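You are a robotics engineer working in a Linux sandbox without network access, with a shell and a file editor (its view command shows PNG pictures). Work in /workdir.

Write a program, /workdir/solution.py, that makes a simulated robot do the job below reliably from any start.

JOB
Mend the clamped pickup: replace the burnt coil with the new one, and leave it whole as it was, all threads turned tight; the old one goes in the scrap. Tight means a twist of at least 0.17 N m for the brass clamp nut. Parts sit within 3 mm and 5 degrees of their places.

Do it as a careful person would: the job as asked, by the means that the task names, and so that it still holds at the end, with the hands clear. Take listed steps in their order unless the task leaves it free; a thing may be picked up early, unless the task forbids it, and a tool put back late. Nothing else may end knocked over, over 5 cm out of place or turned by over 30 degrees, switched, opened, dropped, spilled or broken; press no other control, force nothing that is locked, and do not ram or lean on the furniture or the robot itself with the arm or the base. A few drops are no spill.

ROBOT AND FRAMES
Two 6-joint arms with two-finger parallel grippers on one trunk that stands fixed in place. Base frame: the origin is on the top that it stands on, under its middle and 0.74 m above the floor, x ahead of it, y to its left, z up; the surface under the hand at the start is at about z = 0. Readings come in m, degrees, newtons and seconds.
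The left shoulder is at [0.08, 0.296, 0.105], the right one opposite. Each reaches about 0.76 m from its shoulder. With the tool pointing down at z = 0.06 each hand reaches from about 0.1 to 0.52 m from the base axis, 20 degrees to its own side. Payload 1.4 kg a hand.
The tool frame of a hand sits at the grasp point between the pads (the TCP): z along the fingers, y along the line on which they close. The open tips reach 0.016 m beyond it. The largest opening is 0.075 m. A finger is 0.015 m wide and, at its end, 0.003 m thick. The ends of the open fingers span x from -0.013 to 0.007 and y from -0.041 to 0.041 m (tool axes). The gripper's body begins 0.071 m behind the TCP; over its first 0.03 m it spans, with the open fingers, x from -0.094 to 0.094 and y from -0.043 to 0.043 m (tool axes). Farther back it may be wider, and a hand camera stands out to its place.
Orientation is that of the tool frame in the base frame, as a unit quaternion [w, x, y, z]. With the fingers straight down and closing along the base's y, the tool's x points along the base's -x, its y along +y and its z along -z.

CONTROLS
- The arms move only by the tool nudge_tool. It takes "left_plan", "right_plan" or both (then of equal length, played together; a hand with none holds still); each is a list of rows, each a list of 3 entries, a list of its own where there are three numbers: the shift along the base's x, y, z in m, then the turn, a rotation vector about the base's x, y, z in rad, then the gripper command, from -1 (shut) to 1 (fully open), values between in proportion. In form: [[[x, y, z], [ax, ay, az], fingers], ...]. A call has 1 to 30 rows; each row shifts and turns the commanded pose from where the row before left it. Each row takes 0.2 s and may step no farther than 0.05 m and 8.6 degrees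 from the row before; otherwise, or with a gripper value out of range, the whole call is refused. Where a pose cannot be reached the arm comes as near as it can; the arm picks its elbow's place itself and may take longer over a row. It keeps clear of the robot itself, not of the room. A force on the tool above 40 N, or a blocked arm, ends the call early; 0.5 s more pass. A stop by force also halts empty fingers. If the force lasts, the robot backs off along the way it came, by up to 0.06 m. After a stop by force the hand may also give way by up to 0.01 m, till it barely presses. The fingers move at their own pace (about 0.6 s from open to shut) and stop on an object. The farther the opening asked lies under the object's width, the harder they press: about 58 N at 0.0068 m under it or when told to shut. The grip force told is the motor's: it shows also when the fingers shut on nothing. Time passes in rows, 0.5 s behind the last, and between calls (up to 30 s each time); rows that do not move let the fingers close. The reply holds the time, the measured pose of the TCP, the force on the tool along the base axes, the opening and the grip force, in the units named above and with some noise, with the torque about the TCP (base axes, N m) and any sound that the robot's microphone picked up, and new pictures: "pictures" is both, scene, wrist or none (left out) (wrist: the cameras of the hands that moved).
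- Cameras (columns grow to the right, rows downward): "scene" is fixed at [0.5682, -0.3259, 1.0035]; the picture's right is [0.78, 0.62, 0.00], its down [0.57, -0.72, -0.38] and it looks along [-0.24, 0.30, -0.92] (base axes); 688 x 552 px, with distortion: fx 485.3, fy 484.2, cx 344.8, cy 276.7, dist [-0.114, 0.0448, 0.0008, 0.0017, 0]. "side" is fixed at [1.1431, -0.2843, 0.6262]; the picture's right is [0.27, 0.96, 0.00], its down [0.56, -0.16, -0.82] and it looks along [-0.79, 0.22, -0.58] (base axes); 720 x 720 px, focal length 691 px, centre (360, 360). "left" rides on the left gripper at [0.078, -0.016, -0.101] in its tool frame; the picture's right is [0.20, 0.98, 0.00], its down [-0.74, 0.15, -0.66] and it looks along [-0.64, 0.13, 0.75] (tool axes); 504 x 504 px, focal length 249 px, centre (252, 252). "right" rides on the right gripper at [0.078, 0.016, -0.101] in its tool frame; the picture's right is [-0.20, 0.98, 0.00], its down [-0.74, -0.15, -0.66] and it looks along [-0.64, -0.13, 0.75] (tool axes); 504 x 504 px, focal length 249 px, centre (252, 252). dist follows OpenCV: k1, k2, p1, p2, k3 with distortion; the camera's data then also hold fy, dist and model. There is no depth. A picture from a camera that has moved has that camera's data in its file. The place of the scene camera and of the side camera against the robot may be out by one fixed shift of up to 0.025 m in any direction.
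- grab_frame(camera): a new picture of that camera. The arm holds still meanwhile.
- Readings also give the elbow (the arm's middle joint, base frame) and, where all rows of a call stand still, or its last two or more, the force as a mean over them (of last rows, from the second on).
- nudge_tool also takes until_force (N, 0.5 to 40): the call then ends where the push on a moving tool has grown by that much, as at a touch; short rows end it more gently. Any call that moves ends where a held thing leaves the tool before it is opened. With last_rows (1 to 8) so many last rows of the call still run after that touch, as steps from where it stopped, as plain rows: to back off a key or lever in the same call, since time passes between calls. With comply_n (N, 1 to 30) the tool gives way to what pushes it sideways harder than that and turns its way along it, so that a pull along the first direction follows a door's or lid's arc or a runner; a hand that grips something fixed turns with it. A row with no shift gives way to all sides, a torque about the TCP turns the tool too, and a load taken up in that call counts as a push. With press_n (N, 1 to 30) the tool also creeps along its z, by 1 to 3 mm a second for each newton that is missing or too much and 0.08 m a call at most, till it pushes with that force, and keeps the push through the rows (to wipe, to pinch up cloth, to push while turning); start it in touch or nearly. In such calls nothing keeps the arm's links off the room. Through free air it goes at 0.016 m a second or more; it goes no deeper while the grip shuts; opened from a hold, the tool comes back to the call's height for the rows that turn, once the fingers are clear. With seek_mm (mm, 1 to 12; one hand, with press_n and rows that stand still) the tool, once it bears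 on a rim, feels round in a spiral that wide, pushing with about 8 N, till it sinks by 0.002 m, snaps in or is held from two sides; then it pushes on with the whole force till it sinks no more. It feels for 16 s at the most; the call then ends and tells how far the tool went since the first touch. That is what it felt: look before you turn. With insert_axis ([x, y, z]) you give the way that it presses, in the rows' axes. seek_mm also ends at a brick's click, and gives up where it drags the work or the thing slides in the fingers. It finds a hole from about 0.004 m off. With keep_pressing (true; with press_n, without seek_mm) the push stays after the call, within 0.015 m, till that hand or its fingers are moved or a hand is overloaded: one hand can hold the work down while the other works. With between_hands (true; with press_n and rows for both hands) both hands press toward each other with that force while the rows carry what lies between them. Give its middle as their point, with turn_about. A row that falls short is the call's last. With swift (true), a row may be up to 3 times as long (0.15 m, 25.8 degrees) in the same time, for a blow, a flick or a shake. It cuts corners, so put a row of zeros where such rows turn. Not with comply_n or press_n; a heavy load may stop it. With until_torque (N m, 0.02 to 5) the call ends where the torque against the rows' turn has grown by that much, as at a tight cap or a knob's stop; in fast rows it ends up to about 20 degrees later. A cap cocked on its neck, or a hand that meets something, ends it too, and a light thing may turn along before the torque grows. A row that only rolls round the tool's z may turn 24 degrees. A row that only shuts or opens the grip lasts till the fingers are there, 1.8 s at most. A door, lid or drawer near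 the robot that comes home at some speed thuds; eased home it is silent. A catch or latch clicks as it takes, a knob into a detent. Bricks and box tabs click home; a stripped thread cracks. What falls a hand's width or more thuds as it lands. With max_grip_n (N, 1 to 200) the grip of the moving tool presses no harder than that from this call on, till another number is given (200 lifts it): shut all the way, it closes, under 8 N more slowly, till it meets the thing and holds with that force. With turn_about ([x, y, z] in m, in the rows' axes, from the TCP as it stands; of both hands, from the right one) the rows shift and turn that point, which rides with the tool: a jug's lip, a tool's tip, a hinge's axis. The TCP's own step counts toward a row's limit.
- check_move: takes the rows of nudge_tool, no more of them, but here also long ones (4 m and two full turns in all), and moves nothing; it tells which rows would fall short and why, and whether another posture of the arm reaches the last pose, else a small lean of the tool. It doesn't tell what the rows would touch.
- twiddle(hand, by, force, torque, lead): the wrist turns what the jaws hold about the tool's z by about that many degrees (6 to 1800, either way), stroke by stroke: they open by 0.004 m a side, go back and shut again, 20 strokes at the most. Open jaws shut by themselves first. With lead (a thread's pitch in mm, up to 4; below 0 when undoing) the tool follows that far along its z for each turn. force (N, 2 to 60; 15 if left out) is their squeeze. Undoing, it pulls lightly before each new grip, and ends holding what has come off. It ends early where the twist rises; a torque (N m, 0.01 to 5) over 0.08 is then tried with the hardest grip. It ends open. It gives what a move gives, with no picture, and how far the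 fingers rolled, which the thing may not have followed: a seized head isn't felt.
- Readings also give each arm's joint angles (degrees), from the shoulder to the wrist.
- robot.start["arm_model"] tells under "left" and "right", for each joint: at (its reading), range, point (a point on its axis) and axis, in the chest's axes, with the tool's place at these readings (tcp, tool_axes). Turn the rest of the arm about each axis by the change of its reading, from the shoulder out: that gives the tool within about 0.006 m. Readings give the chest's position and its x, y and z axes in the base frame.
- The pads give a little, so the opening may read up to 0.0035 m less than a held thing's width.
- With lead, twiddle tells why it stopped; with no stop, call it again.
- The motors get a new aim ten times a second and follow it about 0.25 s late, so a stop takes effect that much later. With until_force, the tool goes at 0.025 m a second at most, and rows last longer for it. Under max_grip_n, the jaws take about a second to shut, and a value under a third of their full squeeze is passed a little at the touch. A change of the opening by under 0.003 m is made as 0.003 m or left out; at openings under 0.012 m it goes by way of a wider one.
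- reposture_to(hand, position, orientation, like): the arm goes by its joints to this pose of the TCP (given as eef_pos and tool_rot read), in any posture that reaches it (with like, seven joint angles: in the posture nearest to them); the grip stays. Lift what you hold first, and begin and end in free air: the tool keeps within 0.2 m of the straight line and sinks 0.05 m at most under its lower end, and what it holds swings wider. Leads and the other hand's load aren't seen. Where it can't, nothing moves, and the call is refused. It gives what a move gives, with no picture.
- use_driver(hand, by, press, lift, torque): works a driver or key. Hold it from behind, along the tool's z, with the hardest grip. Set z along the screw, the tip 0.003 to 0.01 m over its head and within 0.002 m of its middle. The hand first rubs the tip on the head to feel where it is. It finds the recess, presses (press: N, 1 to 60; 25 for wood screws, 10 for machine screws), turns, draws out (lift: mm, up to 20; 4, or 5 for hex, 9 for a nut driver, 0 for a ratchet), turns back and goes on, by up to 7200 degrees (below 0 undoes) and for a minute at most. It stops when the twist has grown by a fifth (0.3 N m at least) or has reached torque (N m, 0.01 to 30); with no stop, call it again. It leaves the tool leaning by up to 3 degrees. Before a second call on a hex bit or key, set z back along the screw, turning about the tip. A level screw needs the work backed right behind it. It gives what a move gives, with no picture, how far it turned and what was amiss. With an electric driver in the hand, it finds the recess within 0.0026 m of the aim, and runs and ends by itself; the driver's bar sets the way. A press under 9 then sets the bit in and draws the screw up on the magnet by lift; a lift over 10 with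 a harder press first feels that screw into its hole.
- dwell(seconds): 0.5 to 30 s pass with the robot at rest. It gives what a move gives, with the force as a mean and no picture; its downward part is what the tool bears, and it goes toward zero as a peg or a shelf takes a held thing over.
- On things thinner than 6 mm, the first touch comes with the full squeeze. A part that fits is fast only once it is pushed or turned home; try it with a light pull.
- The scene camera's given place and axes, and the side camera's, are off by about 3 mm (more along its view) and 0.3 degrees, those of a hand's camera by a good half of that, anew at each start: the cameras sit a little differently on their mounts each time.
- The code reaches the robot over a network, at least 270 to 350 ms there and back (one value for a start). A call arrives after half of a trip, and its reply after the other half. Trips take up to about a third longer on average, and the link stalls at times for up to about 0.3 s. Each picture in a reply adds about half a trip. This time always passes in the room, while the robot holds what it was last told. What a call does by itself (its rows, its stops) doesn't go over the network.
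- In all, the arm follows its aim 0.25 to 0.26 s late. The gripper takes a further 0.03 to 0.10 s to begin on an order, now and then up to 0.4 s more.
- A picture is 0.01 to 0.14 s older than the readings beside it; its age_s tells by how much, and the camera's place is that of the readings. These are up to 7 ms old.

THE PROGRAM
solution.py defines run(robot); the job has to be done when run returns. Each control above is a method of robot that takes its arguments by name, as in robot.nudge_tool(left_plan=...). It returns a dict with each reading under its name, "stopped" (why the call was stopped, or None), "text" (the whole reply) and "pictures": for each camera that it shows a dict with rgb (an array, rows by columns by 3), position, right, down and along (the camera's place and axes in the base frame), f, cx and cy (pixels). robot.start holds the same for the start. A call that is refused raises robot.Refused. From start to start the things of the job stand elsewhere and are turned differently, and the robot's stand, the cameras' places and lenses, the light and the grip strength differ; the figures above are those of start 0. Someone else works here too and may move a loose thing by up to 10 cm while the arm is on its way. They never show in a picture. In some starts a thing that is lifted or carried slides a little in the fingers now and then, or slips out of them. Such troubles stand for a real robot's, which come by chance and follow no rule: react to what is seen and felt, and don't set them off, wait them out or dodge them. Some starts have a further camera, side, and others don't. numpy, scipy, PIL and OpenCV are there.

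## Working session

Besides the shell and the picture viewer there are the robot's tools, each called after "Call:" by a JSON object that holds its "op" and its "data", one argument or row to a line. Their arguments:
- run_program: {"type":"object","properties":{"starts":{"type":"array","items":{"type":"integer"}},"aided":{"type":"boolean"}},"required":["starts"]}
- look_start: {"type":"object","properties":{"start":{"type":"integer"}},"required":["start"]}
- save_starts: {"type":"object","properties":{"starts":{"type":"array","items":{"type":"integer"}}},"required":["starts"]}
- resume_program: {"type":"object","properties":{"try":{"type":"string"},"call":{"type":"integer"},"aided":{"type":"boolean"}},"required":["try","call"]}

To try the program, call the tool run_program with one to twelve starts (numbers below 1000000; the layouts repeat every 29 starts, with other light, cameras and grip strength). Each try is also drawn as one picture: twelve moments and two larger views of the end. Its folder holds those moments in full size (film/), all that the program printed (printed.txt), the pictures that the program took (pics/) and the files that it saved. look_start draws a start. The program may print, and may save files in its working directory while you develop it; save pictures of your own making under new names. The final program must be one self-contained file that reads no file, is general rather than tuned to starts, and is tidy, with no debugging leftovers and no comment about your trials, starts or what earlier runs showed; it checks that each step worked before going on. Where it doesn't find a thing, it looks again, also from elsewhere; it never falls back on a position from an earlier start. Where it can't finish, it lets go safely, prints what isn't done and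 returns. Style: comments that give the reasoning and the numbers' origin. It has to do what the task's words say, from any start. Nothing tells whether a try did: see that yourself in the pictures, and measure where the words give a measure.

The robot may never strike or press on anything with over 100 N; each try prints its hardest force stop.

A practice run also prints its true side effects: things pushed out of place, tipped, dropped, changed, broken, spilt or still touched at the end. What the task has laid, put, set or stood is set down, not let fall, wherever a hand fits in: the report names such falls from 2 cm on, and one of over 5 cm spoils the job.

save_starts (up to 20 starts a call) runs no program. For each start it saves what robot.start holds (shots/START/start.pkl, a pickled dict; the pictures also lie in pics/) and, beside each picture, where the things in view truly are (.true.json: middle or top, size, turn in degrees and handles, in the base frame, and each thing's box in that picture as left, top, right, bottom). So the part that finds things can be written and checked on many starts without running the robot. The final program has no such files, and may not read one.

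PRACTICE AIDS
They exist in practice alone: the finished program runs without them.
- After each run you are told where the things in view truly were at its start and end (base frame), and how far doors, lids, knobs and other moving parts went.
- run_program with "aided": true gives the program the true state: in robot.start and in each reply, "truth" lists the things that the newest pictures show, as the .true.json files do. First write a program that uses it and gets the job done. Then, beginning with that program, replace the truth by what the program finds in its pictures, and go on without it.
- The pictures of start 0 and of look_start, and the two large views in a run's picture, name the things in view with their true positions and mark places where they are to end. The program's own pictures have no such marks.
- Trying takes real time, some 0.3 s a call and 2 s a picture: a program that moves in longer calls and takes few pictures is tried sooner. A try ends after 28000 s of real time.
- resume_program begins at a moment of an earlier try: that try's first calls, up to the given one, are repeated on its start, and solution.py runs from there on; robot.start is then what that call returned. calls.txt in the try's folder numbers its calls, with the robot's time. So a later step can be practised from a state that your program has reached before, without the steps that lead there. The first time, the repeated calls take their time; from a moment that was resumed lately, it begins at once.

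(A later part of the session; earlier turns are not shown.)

```bash
cd /workdir && ls && wc -l src/*.py && cat build.py && cat src/a_head.py src/b_geometry.py src/c_things.py
```

```text
__pycache__
ba.py
build.py
cal.pkl
col.py
dev.py
dev2.py
ed.py
faces.pkl
fing.py
fing2.py
fing3.py
fing4.py
geo.py
kin0.py
lay.py
lay2.py
lg.sh
lib.py
mont.py
ortho.py
pics
rep.py
resume.json
runs
seated.pkl
shots
show.py
sol_019.py
solution.py
src
src_015
src_018
start0
stub_full.py
stub_inject.py
stub_resume.py
t1.py
t10.py
t11.py
t2.py
t3.py
t4.py
t5.py
t6.py
t7.py
t8.py
t9.py
tv.py
v
   12 src/a_head.py
  194 src/b_geometry.py
   91 src/c_things.py
  168 src/d_vision.py
  247 src/e_arm.py
  837 src/f_job.py
 1549 total
import glob,re
text=''.join(open(f).read() for f in sorted(glob.glob('/workdir/src/[a-z]_*.py')))
text=re.sub(r'    def note\(self, \*args\):\n        pass\n\n','',text)
text=re.sub(r'^ *self\.note\(.*\n','',text,flags=re.M)
assert 'note(' not in text
text=re.sub(r'\n{4,}','\n\n\n',text)
compile(text,'solution.py','exec')
open('/workdir/solution.py','w').write(text)
print(len(text.split('\n')),'lines; longest',max(map(len,text.split('\n'))))
"""Replace the burnt coil of the clamped pickup."""

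import re
from contextlib import suppress
from functools import cached_property

import cv2
import numpy as np
from scipy.optimize import least_squares
from scipy.spatial.transform import Rotation


# ---------------------------------------------------------------- frames
# Poses are 4 x 4 matrices, lengths are in metres, and angles are in degrees unless
# they belong to a rotation vector.

inv, norm = np.linalg.inv, np.linalg.norm
UP = np.array([0.0, 0.0, 1.0])


def rotation(vector):
    return Rotation.from_rotvec(vector).as_matrix()


def rotation_vector(matrix):
    return Rotation.from_matrix(matrix[..., :3, :3]).as_rotvec()


def frame(place=(0, 0, 0), axes=None):
    pose = np.eye(4)
    pose[:3, 3] = place
    if axes is not None:
        pose[:3, :3] = axes
    return pose


def level(x=0.0, y=0.0, z=0.0, yaw=0.0):
    return frame((x, y, z), rotation(UP * np.radians(yaw)))


def lifted(pose, height):
    return level(z=height) @ pose


def moved(pose, points):
    return np.asarray(points) @ pose[:3, :3].T + pose[:3, 3]


def twist(six):
    return frame(six[:3], rotation(six[3:]))


def untwist(pose):
    return np.r_[pose[:3, 3], rotation_vector(pose)]


def yaw_of(pose):
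    return np.degrees(np.arctan2(pose[1, 0], pose[0, 0]))


def tilt_of(pose):
    return np.degrees(np.arccos(np.clip(pose[2, 2], -1, 1)))


def wrapped(angle, period=360):
    return (angle + period / 2) % period - period / 2


def spread(across, height, tilt, yaw):
    """Standard deviations of a pose in its own axes, from millimetres and degrees."""
    return np.r_[np.ones(2) * across / 1000, height / 1000, np.radians(np.r_[np.ones(2) * tilt, yaw])]


def steps(reach, step):
    return np.arange(-(reach // step), reach // step + 1) * step


def grid(*axes):
    return np.stack(np.meshgrid(*axes, indexing="ij"), axis=-1)


# ---------------------------------------------------------------- shapes

class Block:
    """An upright prism with a rounded rectangle for its outline; a flat mark if it has no height.

    `edges` names the edges that show well in pictures: (t)op rim, (b)ottom rim, (s)ides.
    """

    def __init__(self, length, width, corner, bottom, top, x=0.0, y=0.0, fillet=0.0, edges="tb"):
        self.bottom, self.top, self.fillet, self.edges = bottom, top, fillet, edges
        self.centre, self.size = np.array([x, y]), np.array([length, width])
        half = self.size / 2 - corner
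        points, normals = [], []
        for quarter, signs in enumerate(((1, 1), (-1, 1), (-1, -1), (1, -1))):
            count = max(3, round(corner / 0.001)) if corner else 0
            for angle in (quarter + (np.arange(count) + 0.5) / max(count, 1)) * np.pi / 2:
                normals.append(np.array([np.cos(angle), np.sin(angle)]))
                points.append(half * signs + corner * normals[-1])
            normal = np.array(((0, 1), (-1, 0), (0, -1), (1, 0))[quarter], float)
            side = 2 * half[quarter % 2]
            count = round(side / 0.002)
            for along in (np.arange(count) + 0.5) / max(count, 1) * side:
                normals.append(normal)
                points.append(half * signs + corner * normal + along * np.array([-normal[1], normal[0]]))
        self.points = np.c_[np.array(points) + self.centre, np.zeros(len(points))]
        self.normals = np.c_[np.array(normals), np.zeros(len(points))]
        angles = np.arange(16) * np.pi / 8
        around = np.c_[np.cos(angles), np.sin(angles)]
        self.planes = np.r_[np.c_[around, np.zeros(16)], [UP, -UP]]
        self.offsets = np.r_[abs(around) @ half + corner + around @ self.centre, top, -bottom]

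    def outline(self, eye):
        """Points on the edges that face the eye, and the edges' directions there."""
        facing = np.sum((eye - self.points) * self.normals, axis=1) > 0
        tangents = np.cross(UP, self.normals)
        points, directions = [np.zeros((0, 3))], [np.zeros((0, 3))]
        if "t" in self.edges:
            # A rounded rim shows where the ray grazes it, or half way round on the near side.
            core = self.points + self.top * UP - self.fillet * (self.normals + UP)
            out = np.where(facing[:, None], self.normals + UP, np.cross(tangents, eye - core))
            points.append(core + self.fillet * out / norm(out, axis=1, keepdims=True))
            directions.append(tangents)
        if "b" in self.edges:
            points.append(self.points[facing] + self.bottom * UP)
            directions.append(-tangents[facing])
        if "s" in self.edges:
            radius, away = self.size[0] / 2, eye[:2] - self.centre
            heights = np.arange(self.bottom + 0.002, self.top - 0.001, 0.002)
            for sign in (-1, 1) if norm(away) > 2 * radius else ():
                angle = np.arctan2(away[1], away[0]) + sign * np.arccos(radius / norm(away))
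                flank = self.centre + radius * np.array([np.cos(angle), np.sin(angle)])
                points.append(np.c_[np.tile(flank, (len(heights), 1)), heights])
                directions.append(np.tile(-sign * UP, (len(heights), 1)))
        return np.vstack(points), np.vstack(directions)

    def hides(self, eye, points, margin):
        """Which of the points lie behind this block, grown by `margin`."""
        if self.top == self.bottom:
            return np.zeros(len(points), bool)
        slope = (points - eye) @ self.planes.T
        reach = (self.offsets + margin - self.planes @ eye) / np.where(slope == 0, 1e-12, slope)
        return np.where(slope < 0, reach, 0).max(axis=1) < np.where(slope >= 0, reach, 1).min(axis=1)

    def headroom(self, points):
        """Height of the points over this block, taken 4 mm too wide."""
        over = (abs(points[..., :2] - self.centre) < self.size / 2 + 0.004).all(axis=-1)
        return np.where(over, points[..., 2] - self.top, np.inf)


class Wire:
    """A chain of straight edges that hides nothing."""

    def __init__(self, corners):
        pairs = list(zip(corners[:-1], corners[1:]))
        pieces = [np.linspace(a, b, 3 + int(norm(b - a) / 0.002))[1:-1] for a, b in pairs]
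        self.points = np.vstack(pieces)
        self.directions = np.vstack([np.tile((b - a) / norm(b - a), (len(piece), 1))
                                     for (a, b), piece in zip(pairs, pieces)])

    def outline(self, eye):
        return self.points, self.directions

    def hides(self, eye, points, margin):
        return np.zeros(len(points), bool)


class Placed:
    """A block set at a pose."""

    def __init__(self, block, pose):
        self.block, self.pose, self.back = block, pose, inv(pose)

    def outline(self, eye):
        points, directions = self.block.outline(moved(self.back, eye))
        return moved(self.pose, points), directions @ self.pose[:3, :3].T

    def hides(self, eye, points, margin):
        return self.block.hides(moved(self.back, eye), moved(self.back, points), margin)

    def headroom(self, points):
        return self.block.headroom(moved(self.back, points))


def placed(shape, pose):
    return [Placed(block, pose) for block in shape]


def disc(diameter, bottom, top=None, x=0.0, edges="t", fillet=0.0):
    return Block(diameter, diameter, diameter / 2, bottom, bottom if top is None else top, x, 0.0, fillet, edges)


def outline_of(shape, pose, eye, others=()):
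    """The edge points of a shape, in its own frame, that neither it nor the other blocks hide."""
    own_eye = moved(inv(pose), eye)
    pieces = [block.outline(own_eye) for block in shape]
    points, directions = (np.vstack(arrays) for arrays in zip(*pieces))
    owner = np.repeat(np.arange(len(shape)), [len(piece[0]) for piece in pieces])
    hidden = np.zeros(len(points), bool)
    for index, block in enumerate(shape):
        hidden |= block.hides(own_eye, points, -0.0005) & (owner != index)
    for block in others:
        hidden |= block.hides(eye, moved(pose, points), 0.0005)
    return points[~hidden], directions[~hidden]


# ---------------------------------------------------------------- the things of the job
# Sizes are those of the parts as the hand cameras show them. Each shape has its origin
# under its middle and its length along x.

STUD_X, STUD_TOP = 0.062, 0.066
PIN_X, PIN_TOP = 0.025, 0.037
BOARD_TOP, TRAY_FLOOR, TRAY_RIM = 0.009, 0.004, 0.025
PITCH = 0.001  # rise of a nut in one turn
THREAD_LENGTH = 0.006  # a nut that has risen so far is free


# Colours are tests on View.colours, in which the mat is (0, 0, 1).
def mat(red, blue, light):
    return (np.hypot(red, blue) < 0.075) & (light > 0.4) & (light < 1.6)


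def board(red, blue, light):
    return (abs(red - 0.5) < 0.17) & (abs(blue - 0.08) < 0.06) & (light > 0.5)


def not_bench(red, blue, light):
    return ~mat(red, blue, light) & ~board(red, blue, light)


def orange(red, blue, light):
    return (red > np.where(light > 1.35, 0.27, 0.45)) & (blue < -0.04 - 0.12 * red) & (blue > -red)


def scorched(red, blue, light):
    return (red > 0.06) & (red < 0.6) & (abs(blue + 0.02) < 0.15) & (light < 0.8)


def cream(red, blue, light):
    return (abs(red - 0.14) < 0.1) & (abs(blue + 0.06) < 0.17) & (light > 1.15)


def blue_paint(red, blue, light):
    return blue - red > 0.15


def brass(red, blue, light):
    return (blue < -0.25) & (red < -blue)


def red_plastic(red, blue, light):
    return (red > 0.68) & (abs(blue) < 0.13)


class Thing:
    """A thing of the job and what is believed about it.

    `seat` is its place in the jig's frame, and `entry` how far over that it first meets
    the pins, the coil or the studs.
    """

    def __init__(self, name, shape, colour, seat=(0, 0, 0), entry=0.0):
        self.name, self.shape, self.colour = name, shape, colour
        self.seat, self.entry = frame(seat), entry
        self.length, self.width = shape[0].size
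        self.height = shape[0].top
        self.round = self.length == self.width
        self.pose = None
        self.grip = None  # the tool's pose in its frame when it was last taken
        self.astray = False  # dropped, or not seen where it was put

    def lies_under(self, pose, margin):
        x, y, _ = abs(moved(inv(self.pose), pose[:3, 3]))
        return x < self.length / 2 + margin and y < self.width / 2 + margin

    def corners(self):
        return grid([-self.length / 2, self.length / 2], [-self.width / 2, self.width / 2],
                    [0, self.height]).reshape(-1, 3)


def pole_marks(height):
    return [disc(0.0047, height, x=0.01 * (index - 2.5)) for index in range(6)]


# The jig's sides mirror the mat, so only its top rim is of use.
JIG = [Block(0.1591, 0.0689, 0, 0, 0.018, fillet=0.001, edges="t"),
       *(disc(0.005, 0.018, STUD_TOP, x, "ts") for x in (-STUD_X, STUD_X))]
MAGNETS = [Block(0.0884, 0.0157, 0, 0.018, 0.025, y=y, edges="t") for y in (-0.0116, 0.0116)]
PINS = [disc(0.0033, 0.025, PIN_TOP, x, "ts") for x in (-PIN_X, PIN_X)]
COIL = [Block(0.080, 0.0304, 0.0152, 0, 0.0133), *pole_marks(0.0133)]
COVER = [Block(0.0882, 0.038, 0.0062, 0, 0.0178, fillet=0.0003), *pole_marks(0.0178)]
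BAR = [Block(0.148, 0.0218, 0.0053, 0.0006, 0.0105, fillet=0.0007),
       *(disc(0.0078, 0.0105, x=x) for x in (-STUD_X, STUD_X))]
NUT = [disc(0.0244, 0.0002, 0.0123, edges="tb", fillet=0.0006), disc(0.006, 0.0123)]
TRAY = [Block(0.150, 0.110, 0.012, 0, TRAY_RIM)]
```

```bash
cd /workdir && cat src/d_vision.py src/e_arm.py
```

```text
# ---------------------------------------------------------------- seeing

EDGE_DIRECTIONS = 12
STRONG_EDGE = 12.0  # grey levels a pixel; the grain and the mat's mottle stay under about 8


def camera_pose(picture):
    left, _, right = np.linalg.svd(np.array([picture["right"], picture["down"], picture["along"]], float).T)
    return frame(picture["position"], left @ right)


class View:
    """A picture with the pose that its camera is believed to have had."""

    def __init__(self, picture, pose):
        self.image, self.pose = picture["rgb"].astype(np.float32), pose
        self.focal = np.array([picture["f"], picture.get("fy", picture["f"])])
        self.centre = np.array([picture["cx"], picture["cy"]]) - 0.5
        self.distortion = picture.get("dist")
        self.clear = np.pad(np.ones(np.array(self.image.shape[:2]) - 6, np.uint8), 3)

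    def pixels(self, points):
        local = moved(inv(self.pose), points)
        flat = np.clip(local[..., :2] / np.maximum(local[..., 2:], 1e-3), -1.5, 1.5)
        if self.distortion is not None:
            k1, k2, p1, p2, k3 = self.distortion
            x, y = flat[..., :1], flat[..., 1:]
            r = x * x + y * y
            skew = [2 * p1 * x * y + p2 * (r + 2 * x * x), p1 * (r + 2 * y * y) + 2 * p2 * x * y]
            flat = flat * (1 + r * (k1 + r * (k2 + r * k3))) + np.concatenate(skew, axis=-1)
        return flat * self.focal + self.centre

    def cells(self, points):
        """Row and column of each point; what is out of the picture falls on its blanked border."""
        pixels = np.clip(np.rint(self.pixels(points)), 0, np.array(self.clear.shape[::-1]) - 1).astype(int)
        return pixels[..., 1], pixels[..., 0]

    def blank(self, polygon):
        corners = np.rint(self.pixels(polygon)).astype(np.int32)
        cv2.fillPoly(self.clear, [corners], 0)
        cv2.polylines(self.clear, [corners], True, 0, 7)

    def trace(self, pose, points, directions):
        """Pixels of edge points, with the edges' unit normals there."""
        pixels = self.pixels(moved(pose, points))
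        along = self.pixels(moved(pose, points + 1e-4 * directions)) - pixels
        return pixels, along[:, ::-1] * [-1, 1] / (norm(along, axis=1, keepdims=True) + 1e-12)

    def nearest_edges(self, pixels, normals, reach):
        """Distance along each normal to the likeliest edge within `reach` pixels, and its strength."""
        offsets = steps(reach + 1, 0.5)
        line = pixels[:, None] + offsets[:, None] * normals[:, None]
        profile = 0
        for side in (-1, 0, 1):
            places = (line + side * (normals[:, ::-1] * [1, -1])[:, None]).astype(np.float32)
            profile += cv2.remap(self.image, places, None, cv2.INTER_CUBIC, borderMode=cv2.BORDER_REPLICATE) / 3
        slope = norm(profile[:, 2:] - profile[:, :-2], axis=2)
        before, here, after, offsets = slope[:, :-2], slope[:, 1:-1], slope[:, 2:], offsets[2:-2]
        merit = (here >= before) * (here > after) * np.minimum(here, 80) ** 0.7 * np.exp(-(offsets / reach) ** 2)
        best = np.arange(len(pixels)), merit.argmax(axis=1)
        bend = np.minimum(before[best] - 2 * here[best] + after[best], -1e-6)
        found = merit[best] > 0
        return (offsets[best[1]] + 0.25 * (before[best] - after[best]) / bend) * found, here[best] * found

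    @cached_property
    def edge_maps(self):
        """For each direction, how surely an edge with that normal passes near each pixel."""
        smooth = cv2.GaussianBlur(self.image, (0, 0), 1)
        right, down = cv2.Sobel(smooth, -1, 1, 0) / 8, cv2.Sobel(smooth, -1, 0, 1) / 8
        angles = np.arange(EDGE_DIRECTIONS, dtype=np.float32) * np.pi / EDGE_DIRECTIONS
        maps = np.array([norm(right * np.cos(angle) + down * np.sin(angle), axis=2) for angle in angles])
        maps = np.clip((maps - 2) / 10, 0, 1) * (maps / (maps.max(axis=0) + 1e-6)) ** 8
        maps = np.array([cv2.GaussianBlur(cv2.dilate(one, np.ones((3, 3))), (0, 0), 1.5) for one in maps])
        return np.where(self.clear, maps, 0.25)

    @cached_property
    def colours(self):
        """Log of red and of blue over green, and the brightness, each against the green mat's."""
        image = cv2.GaussianBlur(self.image, (0, 0), 0.8) + 4
        red, blue = np.log(image[..., 0] / image[..., 1]), np.log(image[..., 2] / image[..., 1])
        light = image.max(axis=2)
        # Colour casts run from blue to yellow, so they leave the sum of the two nearly alone.
        mat = (red + blue < -0.11) & (abs(red - blue) < 0.22) & (red < -0.02) & (light > 50)
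        if mat.sum() < 2000:
            return red + 0.11, blue + 0.09, light / 130
        return red - np.median(red[mat]), blue - np.median(blue[mat]), light / np.median(light[mat])

    def share(self, colour, points):
        """Whether each point has the colour (1 or 0); not a number where it is out of sight."""
        cells = self.cells(points)
        return np.where(self.clear[cells], colour(*(layer[cells] for layer in self.colours)), np.nan)


def likely_poses(view, shape, guess, doubt, others=(), count=4):
    """Try a grid of poses within two standard deviations and keep those with most edges in place."""
    pixel = norm(guess[:3, 3] - view.pose[:3, 3]) / view.focal[0]
    step = max(3 * pixel, doubt[:2].min() / 9)
    shifts = grid(*map(steps, 2 * doubt[:3], (step, step, 2 * step))).reshape(-1, 3) @ guess[:3, :3].T
    turns = grid(*map(steps, 2 * doubt[3:], np.radians((7, 5, 3.5)))).reshape(-1, 3)
    points, directions = outline_of(shape, guess, view.pose[:3, 3], others)
    found = []
    for turn in turns if len(points) else ():
        pose = guess @ frame(axes=rotation(turn))
        few = slice(None, None, 1 + len(points) // 100)
        _, normals = view.trace(pose, points[few], directions[few])
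        bins = np.rint(np.arctan2(normals[:, 1], normals[:, 0]) / np.pi * EDGE_DIRECTIONS).astype(int)
        rows, columns = view.cells(moved(pose, points[few]) + shifts[:, None])
        merit = view.edge_maps[bins % EDGE_DIRECTIONS, rows, columns].mean(axis=1)
        found.append((merit.max(), frame(shifts[merit.argmax()]) @ pose))
    return [pose for _, pose in sorted(found, key=lambda pair: -pair[0])[:count]]


def fit(view, shape, start, guess, doubt, others=(), reaches=(6, 4, 3, 2, 1.5, 1.5)):
    """Pull a shape's edges onto the picture's; returns the pose and the share of edges that match."""
    pose = start
    for reach in reaches:
        points, directions = outline_of(shape, pose, view.pose[:3, 3], others)
        seen = view.clear[view.cells(moved(pose, points))] > 0
        if seen.sum() < max(15, 0.25 * len(points)):
            return pose, 0.0
        points = points[seen]
        pixels, normals = view.trace(pose, points, directions[seen])
        gaps, strength = view.nearest_edges(pixels, normals, reach)
        slopes = np.stack([np.sum((view.pixels(moved(pose @ twist(1e-5 * axis), points)) - pixels) * normals, axis=1)
                           for axis in np.eye(6)], axis=1) / 1e-5
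        strayed, change = untwist(inv(guess) @ pose), np.zeros(6)
        for _ in range(6):
            weights = np.clip((strength - 8) / 30, 0, 1) / (1 + ((gaps - slopes @ change) / (0.3 * reach)) ** 2) ** 2
            change = np.linalg.solve(slopes.T * weights @ slopes + np.diag(doubt ** -2.0),
                                     slopes.T @ (weights * gaps) - strayed / doubt ** 2)
        pose = pose @ twist(change)
    return pose, np.mean((abs(gaps - slopes @ change) < 1) & (strength > STRONG_EDGE))


def locate(view, shape, guess, doubt, others=()):
    starts = [guess] + likely_poses(view, shape, guess, doubt, others)
    return max((fit(view, shape, start, guess, doubt, others) for start in starts), key=lambda pair: pair[1])


def colour_match(view, thing, pose):
    """How much more of the thing's colour shows just inside its top rim than just outside."""
    block = thing.shape[0]
    inside, outside = (view.share(thing.colour, moved(pose, block.points + UP * block.top + gap * block.normals))
                       for gap in (-0.003, 0.005))
    return max(0, np.nansum(inside - outside)) / max(10, np.isfinite(inside - outside).sum())


def patches(view, thing, low, high, count, floor=0.0):
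    """Level poses between two corners where a patch of the thing's size and colour lies at height `floor`."""
    cell, ring = 0.004, 0.014
    points = grid(np.arange(low[0], high[0], cell), np.arange(low[1], high[1], cell), floor + thing.height)[:, :, 0]
    foreign = np.nan_to_num(view.share(not_bench, points), nan=0.5).astype(np.float32)
    own = np.nan_to_num(view.share(thing.colour, points), nan=0.2).astype(np.float32)
    window = grid(*[steps(thing.length / 2 + 2 * ring, cell)] * 2, 0)[:, :, 0]
    yaws, merits = np.arange(0, 1 if thing.round else 180, 7.5), []
    for yaw in yaws:
        outside = (abs(moved(level(yaw=-yaw), window))[..., :2] - [thing.length / 2, thing.width / 2]).max(axis=2)
        box, border = outside < 0, (outside > cell) & (outside < cell + ring)
        merits.append(cv2.filter2D(0.6 * own + 0.4 * foreign, -1, box / box.sum())
                      - cv2.filter2D(0.4 * own + 0.3 * foreign, -1, border / border.sum()))
    best, merit, found = np.argmax(merits, axis=0), np.max(merits, axis=0), []
    for _ in range(count):
        index = np.unravel_index(merit.argmax(), merit.shape)
        found.append((level(*points[index][:2], floor, yaws[best[index]]), merit[index]))
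        merit[norm(points - points[index], axis=2) < 0.6 * thing.length] = -1
    return found


# ---------------------------------------------------------------- an arm

FULL_OPENING, FULL_GRIP = 0.075, 200
TIP = 0.016  # how far the fingertips reach beyond the TCP
ROW_TURN = np.radians(8.3)  # just under the limit for a row
DOWN = frame(axes=np.diag([-1.0, 1.0, -1.0]))
LEAST_BEND = 29  # the elbow is straight at 14 degrees; near that, its friction reads as a force of 40 N

# Corners of a shut finger's outline in the tool frame: inner edge (0, 1), tip (2), outer edge (3),
# and where that ends on the finger nearer to the camera (4) and on the farther one (5).
FINGER = np.array([[-48.6, 3.0, -27.7], [-12.5, 0.8, 12.3], [4.0, 4.1, 16.8],
                   [4.1, 8.8, -10.1], [6.4, 24.1, -51.9], [0.6, 27.9, -44.1]]) / 1000
BODY_ROW = 345  # the gripper's body fills a hand picture from this row down


def hand_points(opening):
    """Points in the tool frame that outline the fingers and the gripper's body."""
    half = opening / 2
    finger = np.r_[np.linspace([-0.013, half + 0.003, TIP], [-0.072, half + 0.02, -0.055], 10),
                   np.linspace([0.007, half + 0.004, TIP], [0.005, half + 0.009, -0.01], 4),
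                   np.linspace([0.005, half + 0.009, -0.01], [0.008, half + 0.028, -0.05], 6)]
    body = grid(np.linspace(-0.094, 0.094, 11), [-0.043, 0, 0.043], [-0.071, -0.1]).reshape(-1, 3)
    return np.r_[finger, finger * [1, -1, 1], body]


class Mishap(Exception):
    """A step did not work out; it may be tried again."""


class Arm:
    """One arm with its gripper and camera.

    The joints read a few degrees off. `offsets` holds the estimate of that, and all poses
    that go in and out of this class are corrected by it.
    """

    def __init__(self, robot, side):
        self.robot, self.side, self.reply = robot, side, robot.start
        model = robot.start["arm_model"][side]
        chest = frame(robot.start["chest position"], np.transpose(robot.start["chest axes"]))
        self.moving = np.ptp(model["range"], axis=1) > 0
        axes = np.array(model["axis"])[self.moving] @ chest[:3, :3].T
        self.axes = axes / norm(axes, axis=1, keepdims=True)
        self.pivots = moved(chest, model["point"])[self.moving]
        self.rest = np.array(model["at"])[self.moving]
        self.rest_pose = chest @ frame(model["tcp"], rotation(rotation_vector(np.transpose(model["tool_axes"]))))
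        self.limits = np.array(model["range"])[self.moving].T
        self.limits[0, 2] = LEAST_BEND
        self.offsets = np.zeros(6)
        self.calibrated = False
        self.mount = inv(self.read_pose) @ camera_pose(robot.start["pictures"][side])
        self.mount_checks = []
        self.aim = self.read_pose
        self.opening = self.reading("gripper_width")
        self.home = self.angles
        self.held = self.grasp = None  # the thing in the fingers and its pose in the tool frame

    def reading(self, name):
        return self.reply[f"{self.side}_{name}"]

    @property
    def angles(self):
        return np.array(self.reading("joint angles"))[self.moving]

    @property
    def read_pose(self):
        return frame(self.reading("eef_pos"), Rotation.from_quat(np.roll(self.reading("tool_rot"), -1)).as_matrix())

    @property
    def pose(self):
        return self.corrected(self.read_pose, self.angles, self.offsets)

    def corrected(self, read_pose, angles, offsets):
        (plain, true), _ = self.forward(np.array([angles, angles + offsets]))
        return true @ inv(plain) @ read_pose

    def forward(self, angles):
        """Tool poses and their Jacobians for rows of joint angles."""
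        poses = np.tile(np.eye(4), (len(angles), 1, 1))
        link, axes, pivots = poses.copy(), [], []
        for axis, pivot, turn in zip(self.axes, self.pivots, np.radians(angles - self.rest).T):
            axes.append(poses[:, :3, :3] @ axis)
            pivots.append(poses[:, :3, :3] @ pivot + poses[:, :3, 3])
            link[:, :3, :3] = rotation(turn[:, None] * axis)
            link[:, :3, 3] = pivot - link[:, :3, :3] @ pivot
            poses = poses @ link
        poses = poses @ self.rest_pose
        columns = [np.c_[np.cross(axis, poses[:, :3, 3] - pivot), axis] for axis, pivot in zip(axes, pivots)]
        return poses, np.stack(columns, axis=2)

    def solve(self, goals, margin=4.0):
        """Joint angles for tool poses, and whether each is reached `margin` degrees inside the limits."""
        goals = np.asarray(goals)
        # Start facing the goal, with the wrist's last two joints in the middle of their ranges.
        angles = np.tile(np.r_[self.rest[:4], 90, 0], (len(goals), 1))
        away, at_rest = goals[:, :2, 3] - self.pivots[0, :2], self.rest_pose[:2, 3] - self.pivots[0, :2]
        angles[:, 0] += np.degrees(np.arctan2(away[:, 1], away[:, 0]) - np.arctan2(at_rest[1], at_rest[0])) * self.axes[0, 2]
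        weights = np.repeat([1, 0.15], 3)  # a radian counts as much as the hand is long
        for _ in range(30):
            poses, slopes = self.forward(angles + self.offsets)
            turn = Rotation.from_matrix(goals[:, :3, :3] @ poses[:, :3, :3].transpose(0, 2, 1)).as_rotvec()
            error, slopes = np.c_[goals[:, :3, 3] - poses[:, :3, 3], turn] * weights, slopes * weights[:, None]
            if abs(error).max() < 2e-5:
                break
            across = slopes.transpose(0, 2, 1)
            change = np.degrees(np.linalg.solve(across @ slopes + 1e-4 * np.eye(6), across @ error[..., None])[..., 0])
            change /= np.maximum(1, abs(change).max(axis=1, keepdims=True) / 15)
            angles = np.clip(angles + change, self.limits[0] + margin, self.limits[1] - margin)
        return angles, norm(error, axis=1) < 0.001

    def rows_to(self, goals, start, stride, swing=ROW_TURN):
        """Rows that lead the command from `start` through the goals, and the pose they end at."""
        angles, _ = self.solve(goals, 0)
        plain, true = self.forward(angles)[0], self.forward(angles + self.offsets)[0]
        rows = []
        for pose in plain @ inv(true) @ np.asarray(goals):
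            shift, turn = pose[:3, 3] - start[:3, 3], rotation_vector(pose @ inv(start))
            count = int(max(norm(shift) / stride, norm(turn) / swing)) + 1
            rows += [self.row(shift / count, turn / count)] * count
            start = pose
        return rows, start

    def row(self, shift=(0, 0, 0), turn=(0, 0, 0)):
        fingers = np.clip(2 * self.opening / FULL_OPENING - 1, -1, 1)
        return [[float(value) for value in shift], [float(value) for value in turn], float(fingers)]

    def play(self, rows, **options):
        """Run rows; returns whether they were cut short."""
        for first in range(0, len(rows), 30):
            self.reply = self.robot.nudge_tool(**{f"{self.side}_plan": rows[first:first + 30]}, **options)
            cut_short = bool(self.reply["stopped"]) or "out of reach" in self.reply["text"]
            if cut_short:
                self.aim = self.read_pose
                break
        if self.held and self.reading("gripper_width") < 0.3 * self.held.width:
            lost, self.held = self.held, None
            lost.pose, lost.astray = None, True
            raise Mishap(f"the {lost.name} slipped out of the fingers")
        return cut_short

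    def move(self, *goals, stride=0.03, bound=False, **options):
        """Move through the goals; returns whether the move was cut short.

        A free hand steps from where it is, which takes out the joints' lag. One that is `bound`
        by something fixed steps from its last command, so that the push does not build up.
        """
        rows, self.aim = self.rows_to(goals, self.aim if bound else self.read_pose, stride)
        return self.play(rows + [self.row()], **options)

    def settle(self, goal, within=0.0007):
        """Friction holds the joints off their aim, so step again by what is missing."""
        for _ in range(4):
            if self.move(goal, stride=0.015):
                raise Mishap(f"the {self.side} hand was stopped short of its aim")
            missing = goal[:3, 3] - self.pose[:3, 3]
            if self.reading("contact_force")[2] > 10 and missing[2] < 0:  # it stands on something: ease off
                self.move(lifted(self.pose, 0.004))
                break
            if norm(missing) < within:
                break

    def route(self, goal, height):
        """Up to `height`, across on the joints' own arc, which keeps the roll in range, and down."""
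        start = self.pose
        (end,), (reached,) = self.solve([goal], 0)
        if not reached:
            raise Mishap(f"the {self.side} arm cannot reach where it has to go")
        count = 2 + int(abs(end - self.angles).max() / 7)
        poses = self.forward(np.linspace(self.angles, end, count) + self.offsets)[0]
        poses[:, 2, 3] = np.linspace(max(start[2, 3], height), max(goal[2, 3], height), count)
        return [*self.drawn_in(poses[int(start[2, 3] > height):]), goal]

    def drawn_in(self, poses):
        """The poses, moved toward the shoulder where they would stretch the arm."""
        poses = np.array(poses)
        for _ in range(8):
            stretched = self.solve(poses, 0)[0][:, 2] <= LEAST_BEND
            if not stretched.any():
                break
            poses[stretched, :2, 3] += 0.015 * (self.pivots[0, :2] - poses[stretched, :2, 3])
        return poses

    def is_clear(self, *goals):
        """The robot's own check of poses, which knows of its mast, its base and the other arm."""
        angles, _ = self.solve(goals[:1], 0)
        halfway = self.forward((angles + self.angles) / 2 + self.offsets)[0][0]  # keeps the roll's direction
        rows, _ = self.rows_to([lifted(halfway, 0.02), *goals], self.read_pose, np.inf, np.inf)
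        verdict = self.robot.check_move(**{f"{self.side}_plan": rows}).get(f"{self.side} hand would fall short", "")
        return set(re.findall(r"\d+", verdict.split("(")[0])) <= {"1"}

    def travel(self, goal, height):
        self.move(*self.route(goal, height), stride=0.035)
        if self.reply["stopped"] or norm((goal - self.pose)[:3, 3]) > 0.025:  # it may trail by a centimetre
            raise Mishap(f"the {self.side} hand was stopped on its way")

    def open(self, opening):
        self.opening, self.held = min(opening, FULL_OPENING), None
        self.play([self.row()] * 2)

    def shut(self, force):
        self.opening = 0.0
        self.play([self.row()] * 3, max_grip_n=force)
        return self.reading("gripper_width")

    def finger_outlines(self):
        """Both fingers' corners, the one on the camera's side first."""
        corners = FINGER + [0, self.reading("gripper_width") / 2, 0]
        near = np.sign(self.mount[1, 3])
        return corners[[0, 1, 2, 3, 4]] * [1, near, 1], corners[[0, 1, 2, 3, 5]] * [1, -near, 1]

    def look(self):
        picture = self.robot.grab_frame(camera=self.side)["pictures"][self.side]
        if len(self.mount_checks) < 5 and self.reading("gripper_width") > FULL_OPENING - 0.001:
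            self.check_mount(View(picture, self.mount))
        pose = self.pose
        view = View(picture, pose @ self.mount)
        view.clear[BODY_ROW:] = 0
        for corners in self.finger_outlines():
            roots = [corners[4] + [0.005, 0, -0.025], corners[4] * [0, 1, 0] + [-0.07, 0, -0.07], [-0.07, corners[0, 1], -0.05]]
            view.blank(moved(pose, np.r_[corners, roots]))
        return view

    def check_mount(self, view):
        """The camera sits a millimetre or two off its given place; the open fingers show where."""
        wires = [Wire(part) for corners in self.finger_outlines() for part in (corners[:2], corners[2:])]
        seen, match = fit(view, wires, np.eye(4), np.eye(4), spread(2, 2, 0.1, 0.1), reaches=(8, 6, 4, 3, 2, 1.5))
        if match > 0.75:
            self.mount_checks.append(self.mount[:3, 3] - seen[:3, 3])
            self.mount = frame(np.median(self.mount_checks, axis=0), self.mount[:3, :3])

    def calibrate(self, sightings):
        """Find the joint offsets with which all sightings show one level thing standing on the bench.

        A sighting is the read pose, the joint angles and the thing's pose in the tool frame.
        Backlash leaves about 1.2 mm and 0.5 degrees unexplained; offsets are about 2 degrees.
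        """
        def misfit(values):
            errors = [untwist(inv(self.corrected(read_pose, angles, values[:6])) @ level(*values[6:8], 0, values[8]) @ inv(seen))
                      / spread(1.2, 1.2, 0.5, 0.5) for read_pose, angles, seen in sightings]
            return np.concatenate(errors + [values[:6] / 2])

        first = sightings[0][0] @ sightings[0][2]
        values = least_squares(misfit, np.r_[self.offsets, first[:2, 3], yaw_of(first)], loss="soft_l1", f_scale=2).x
        self.offsets = values[:6]
        return level(*values[6:8], 0, values[8])
```

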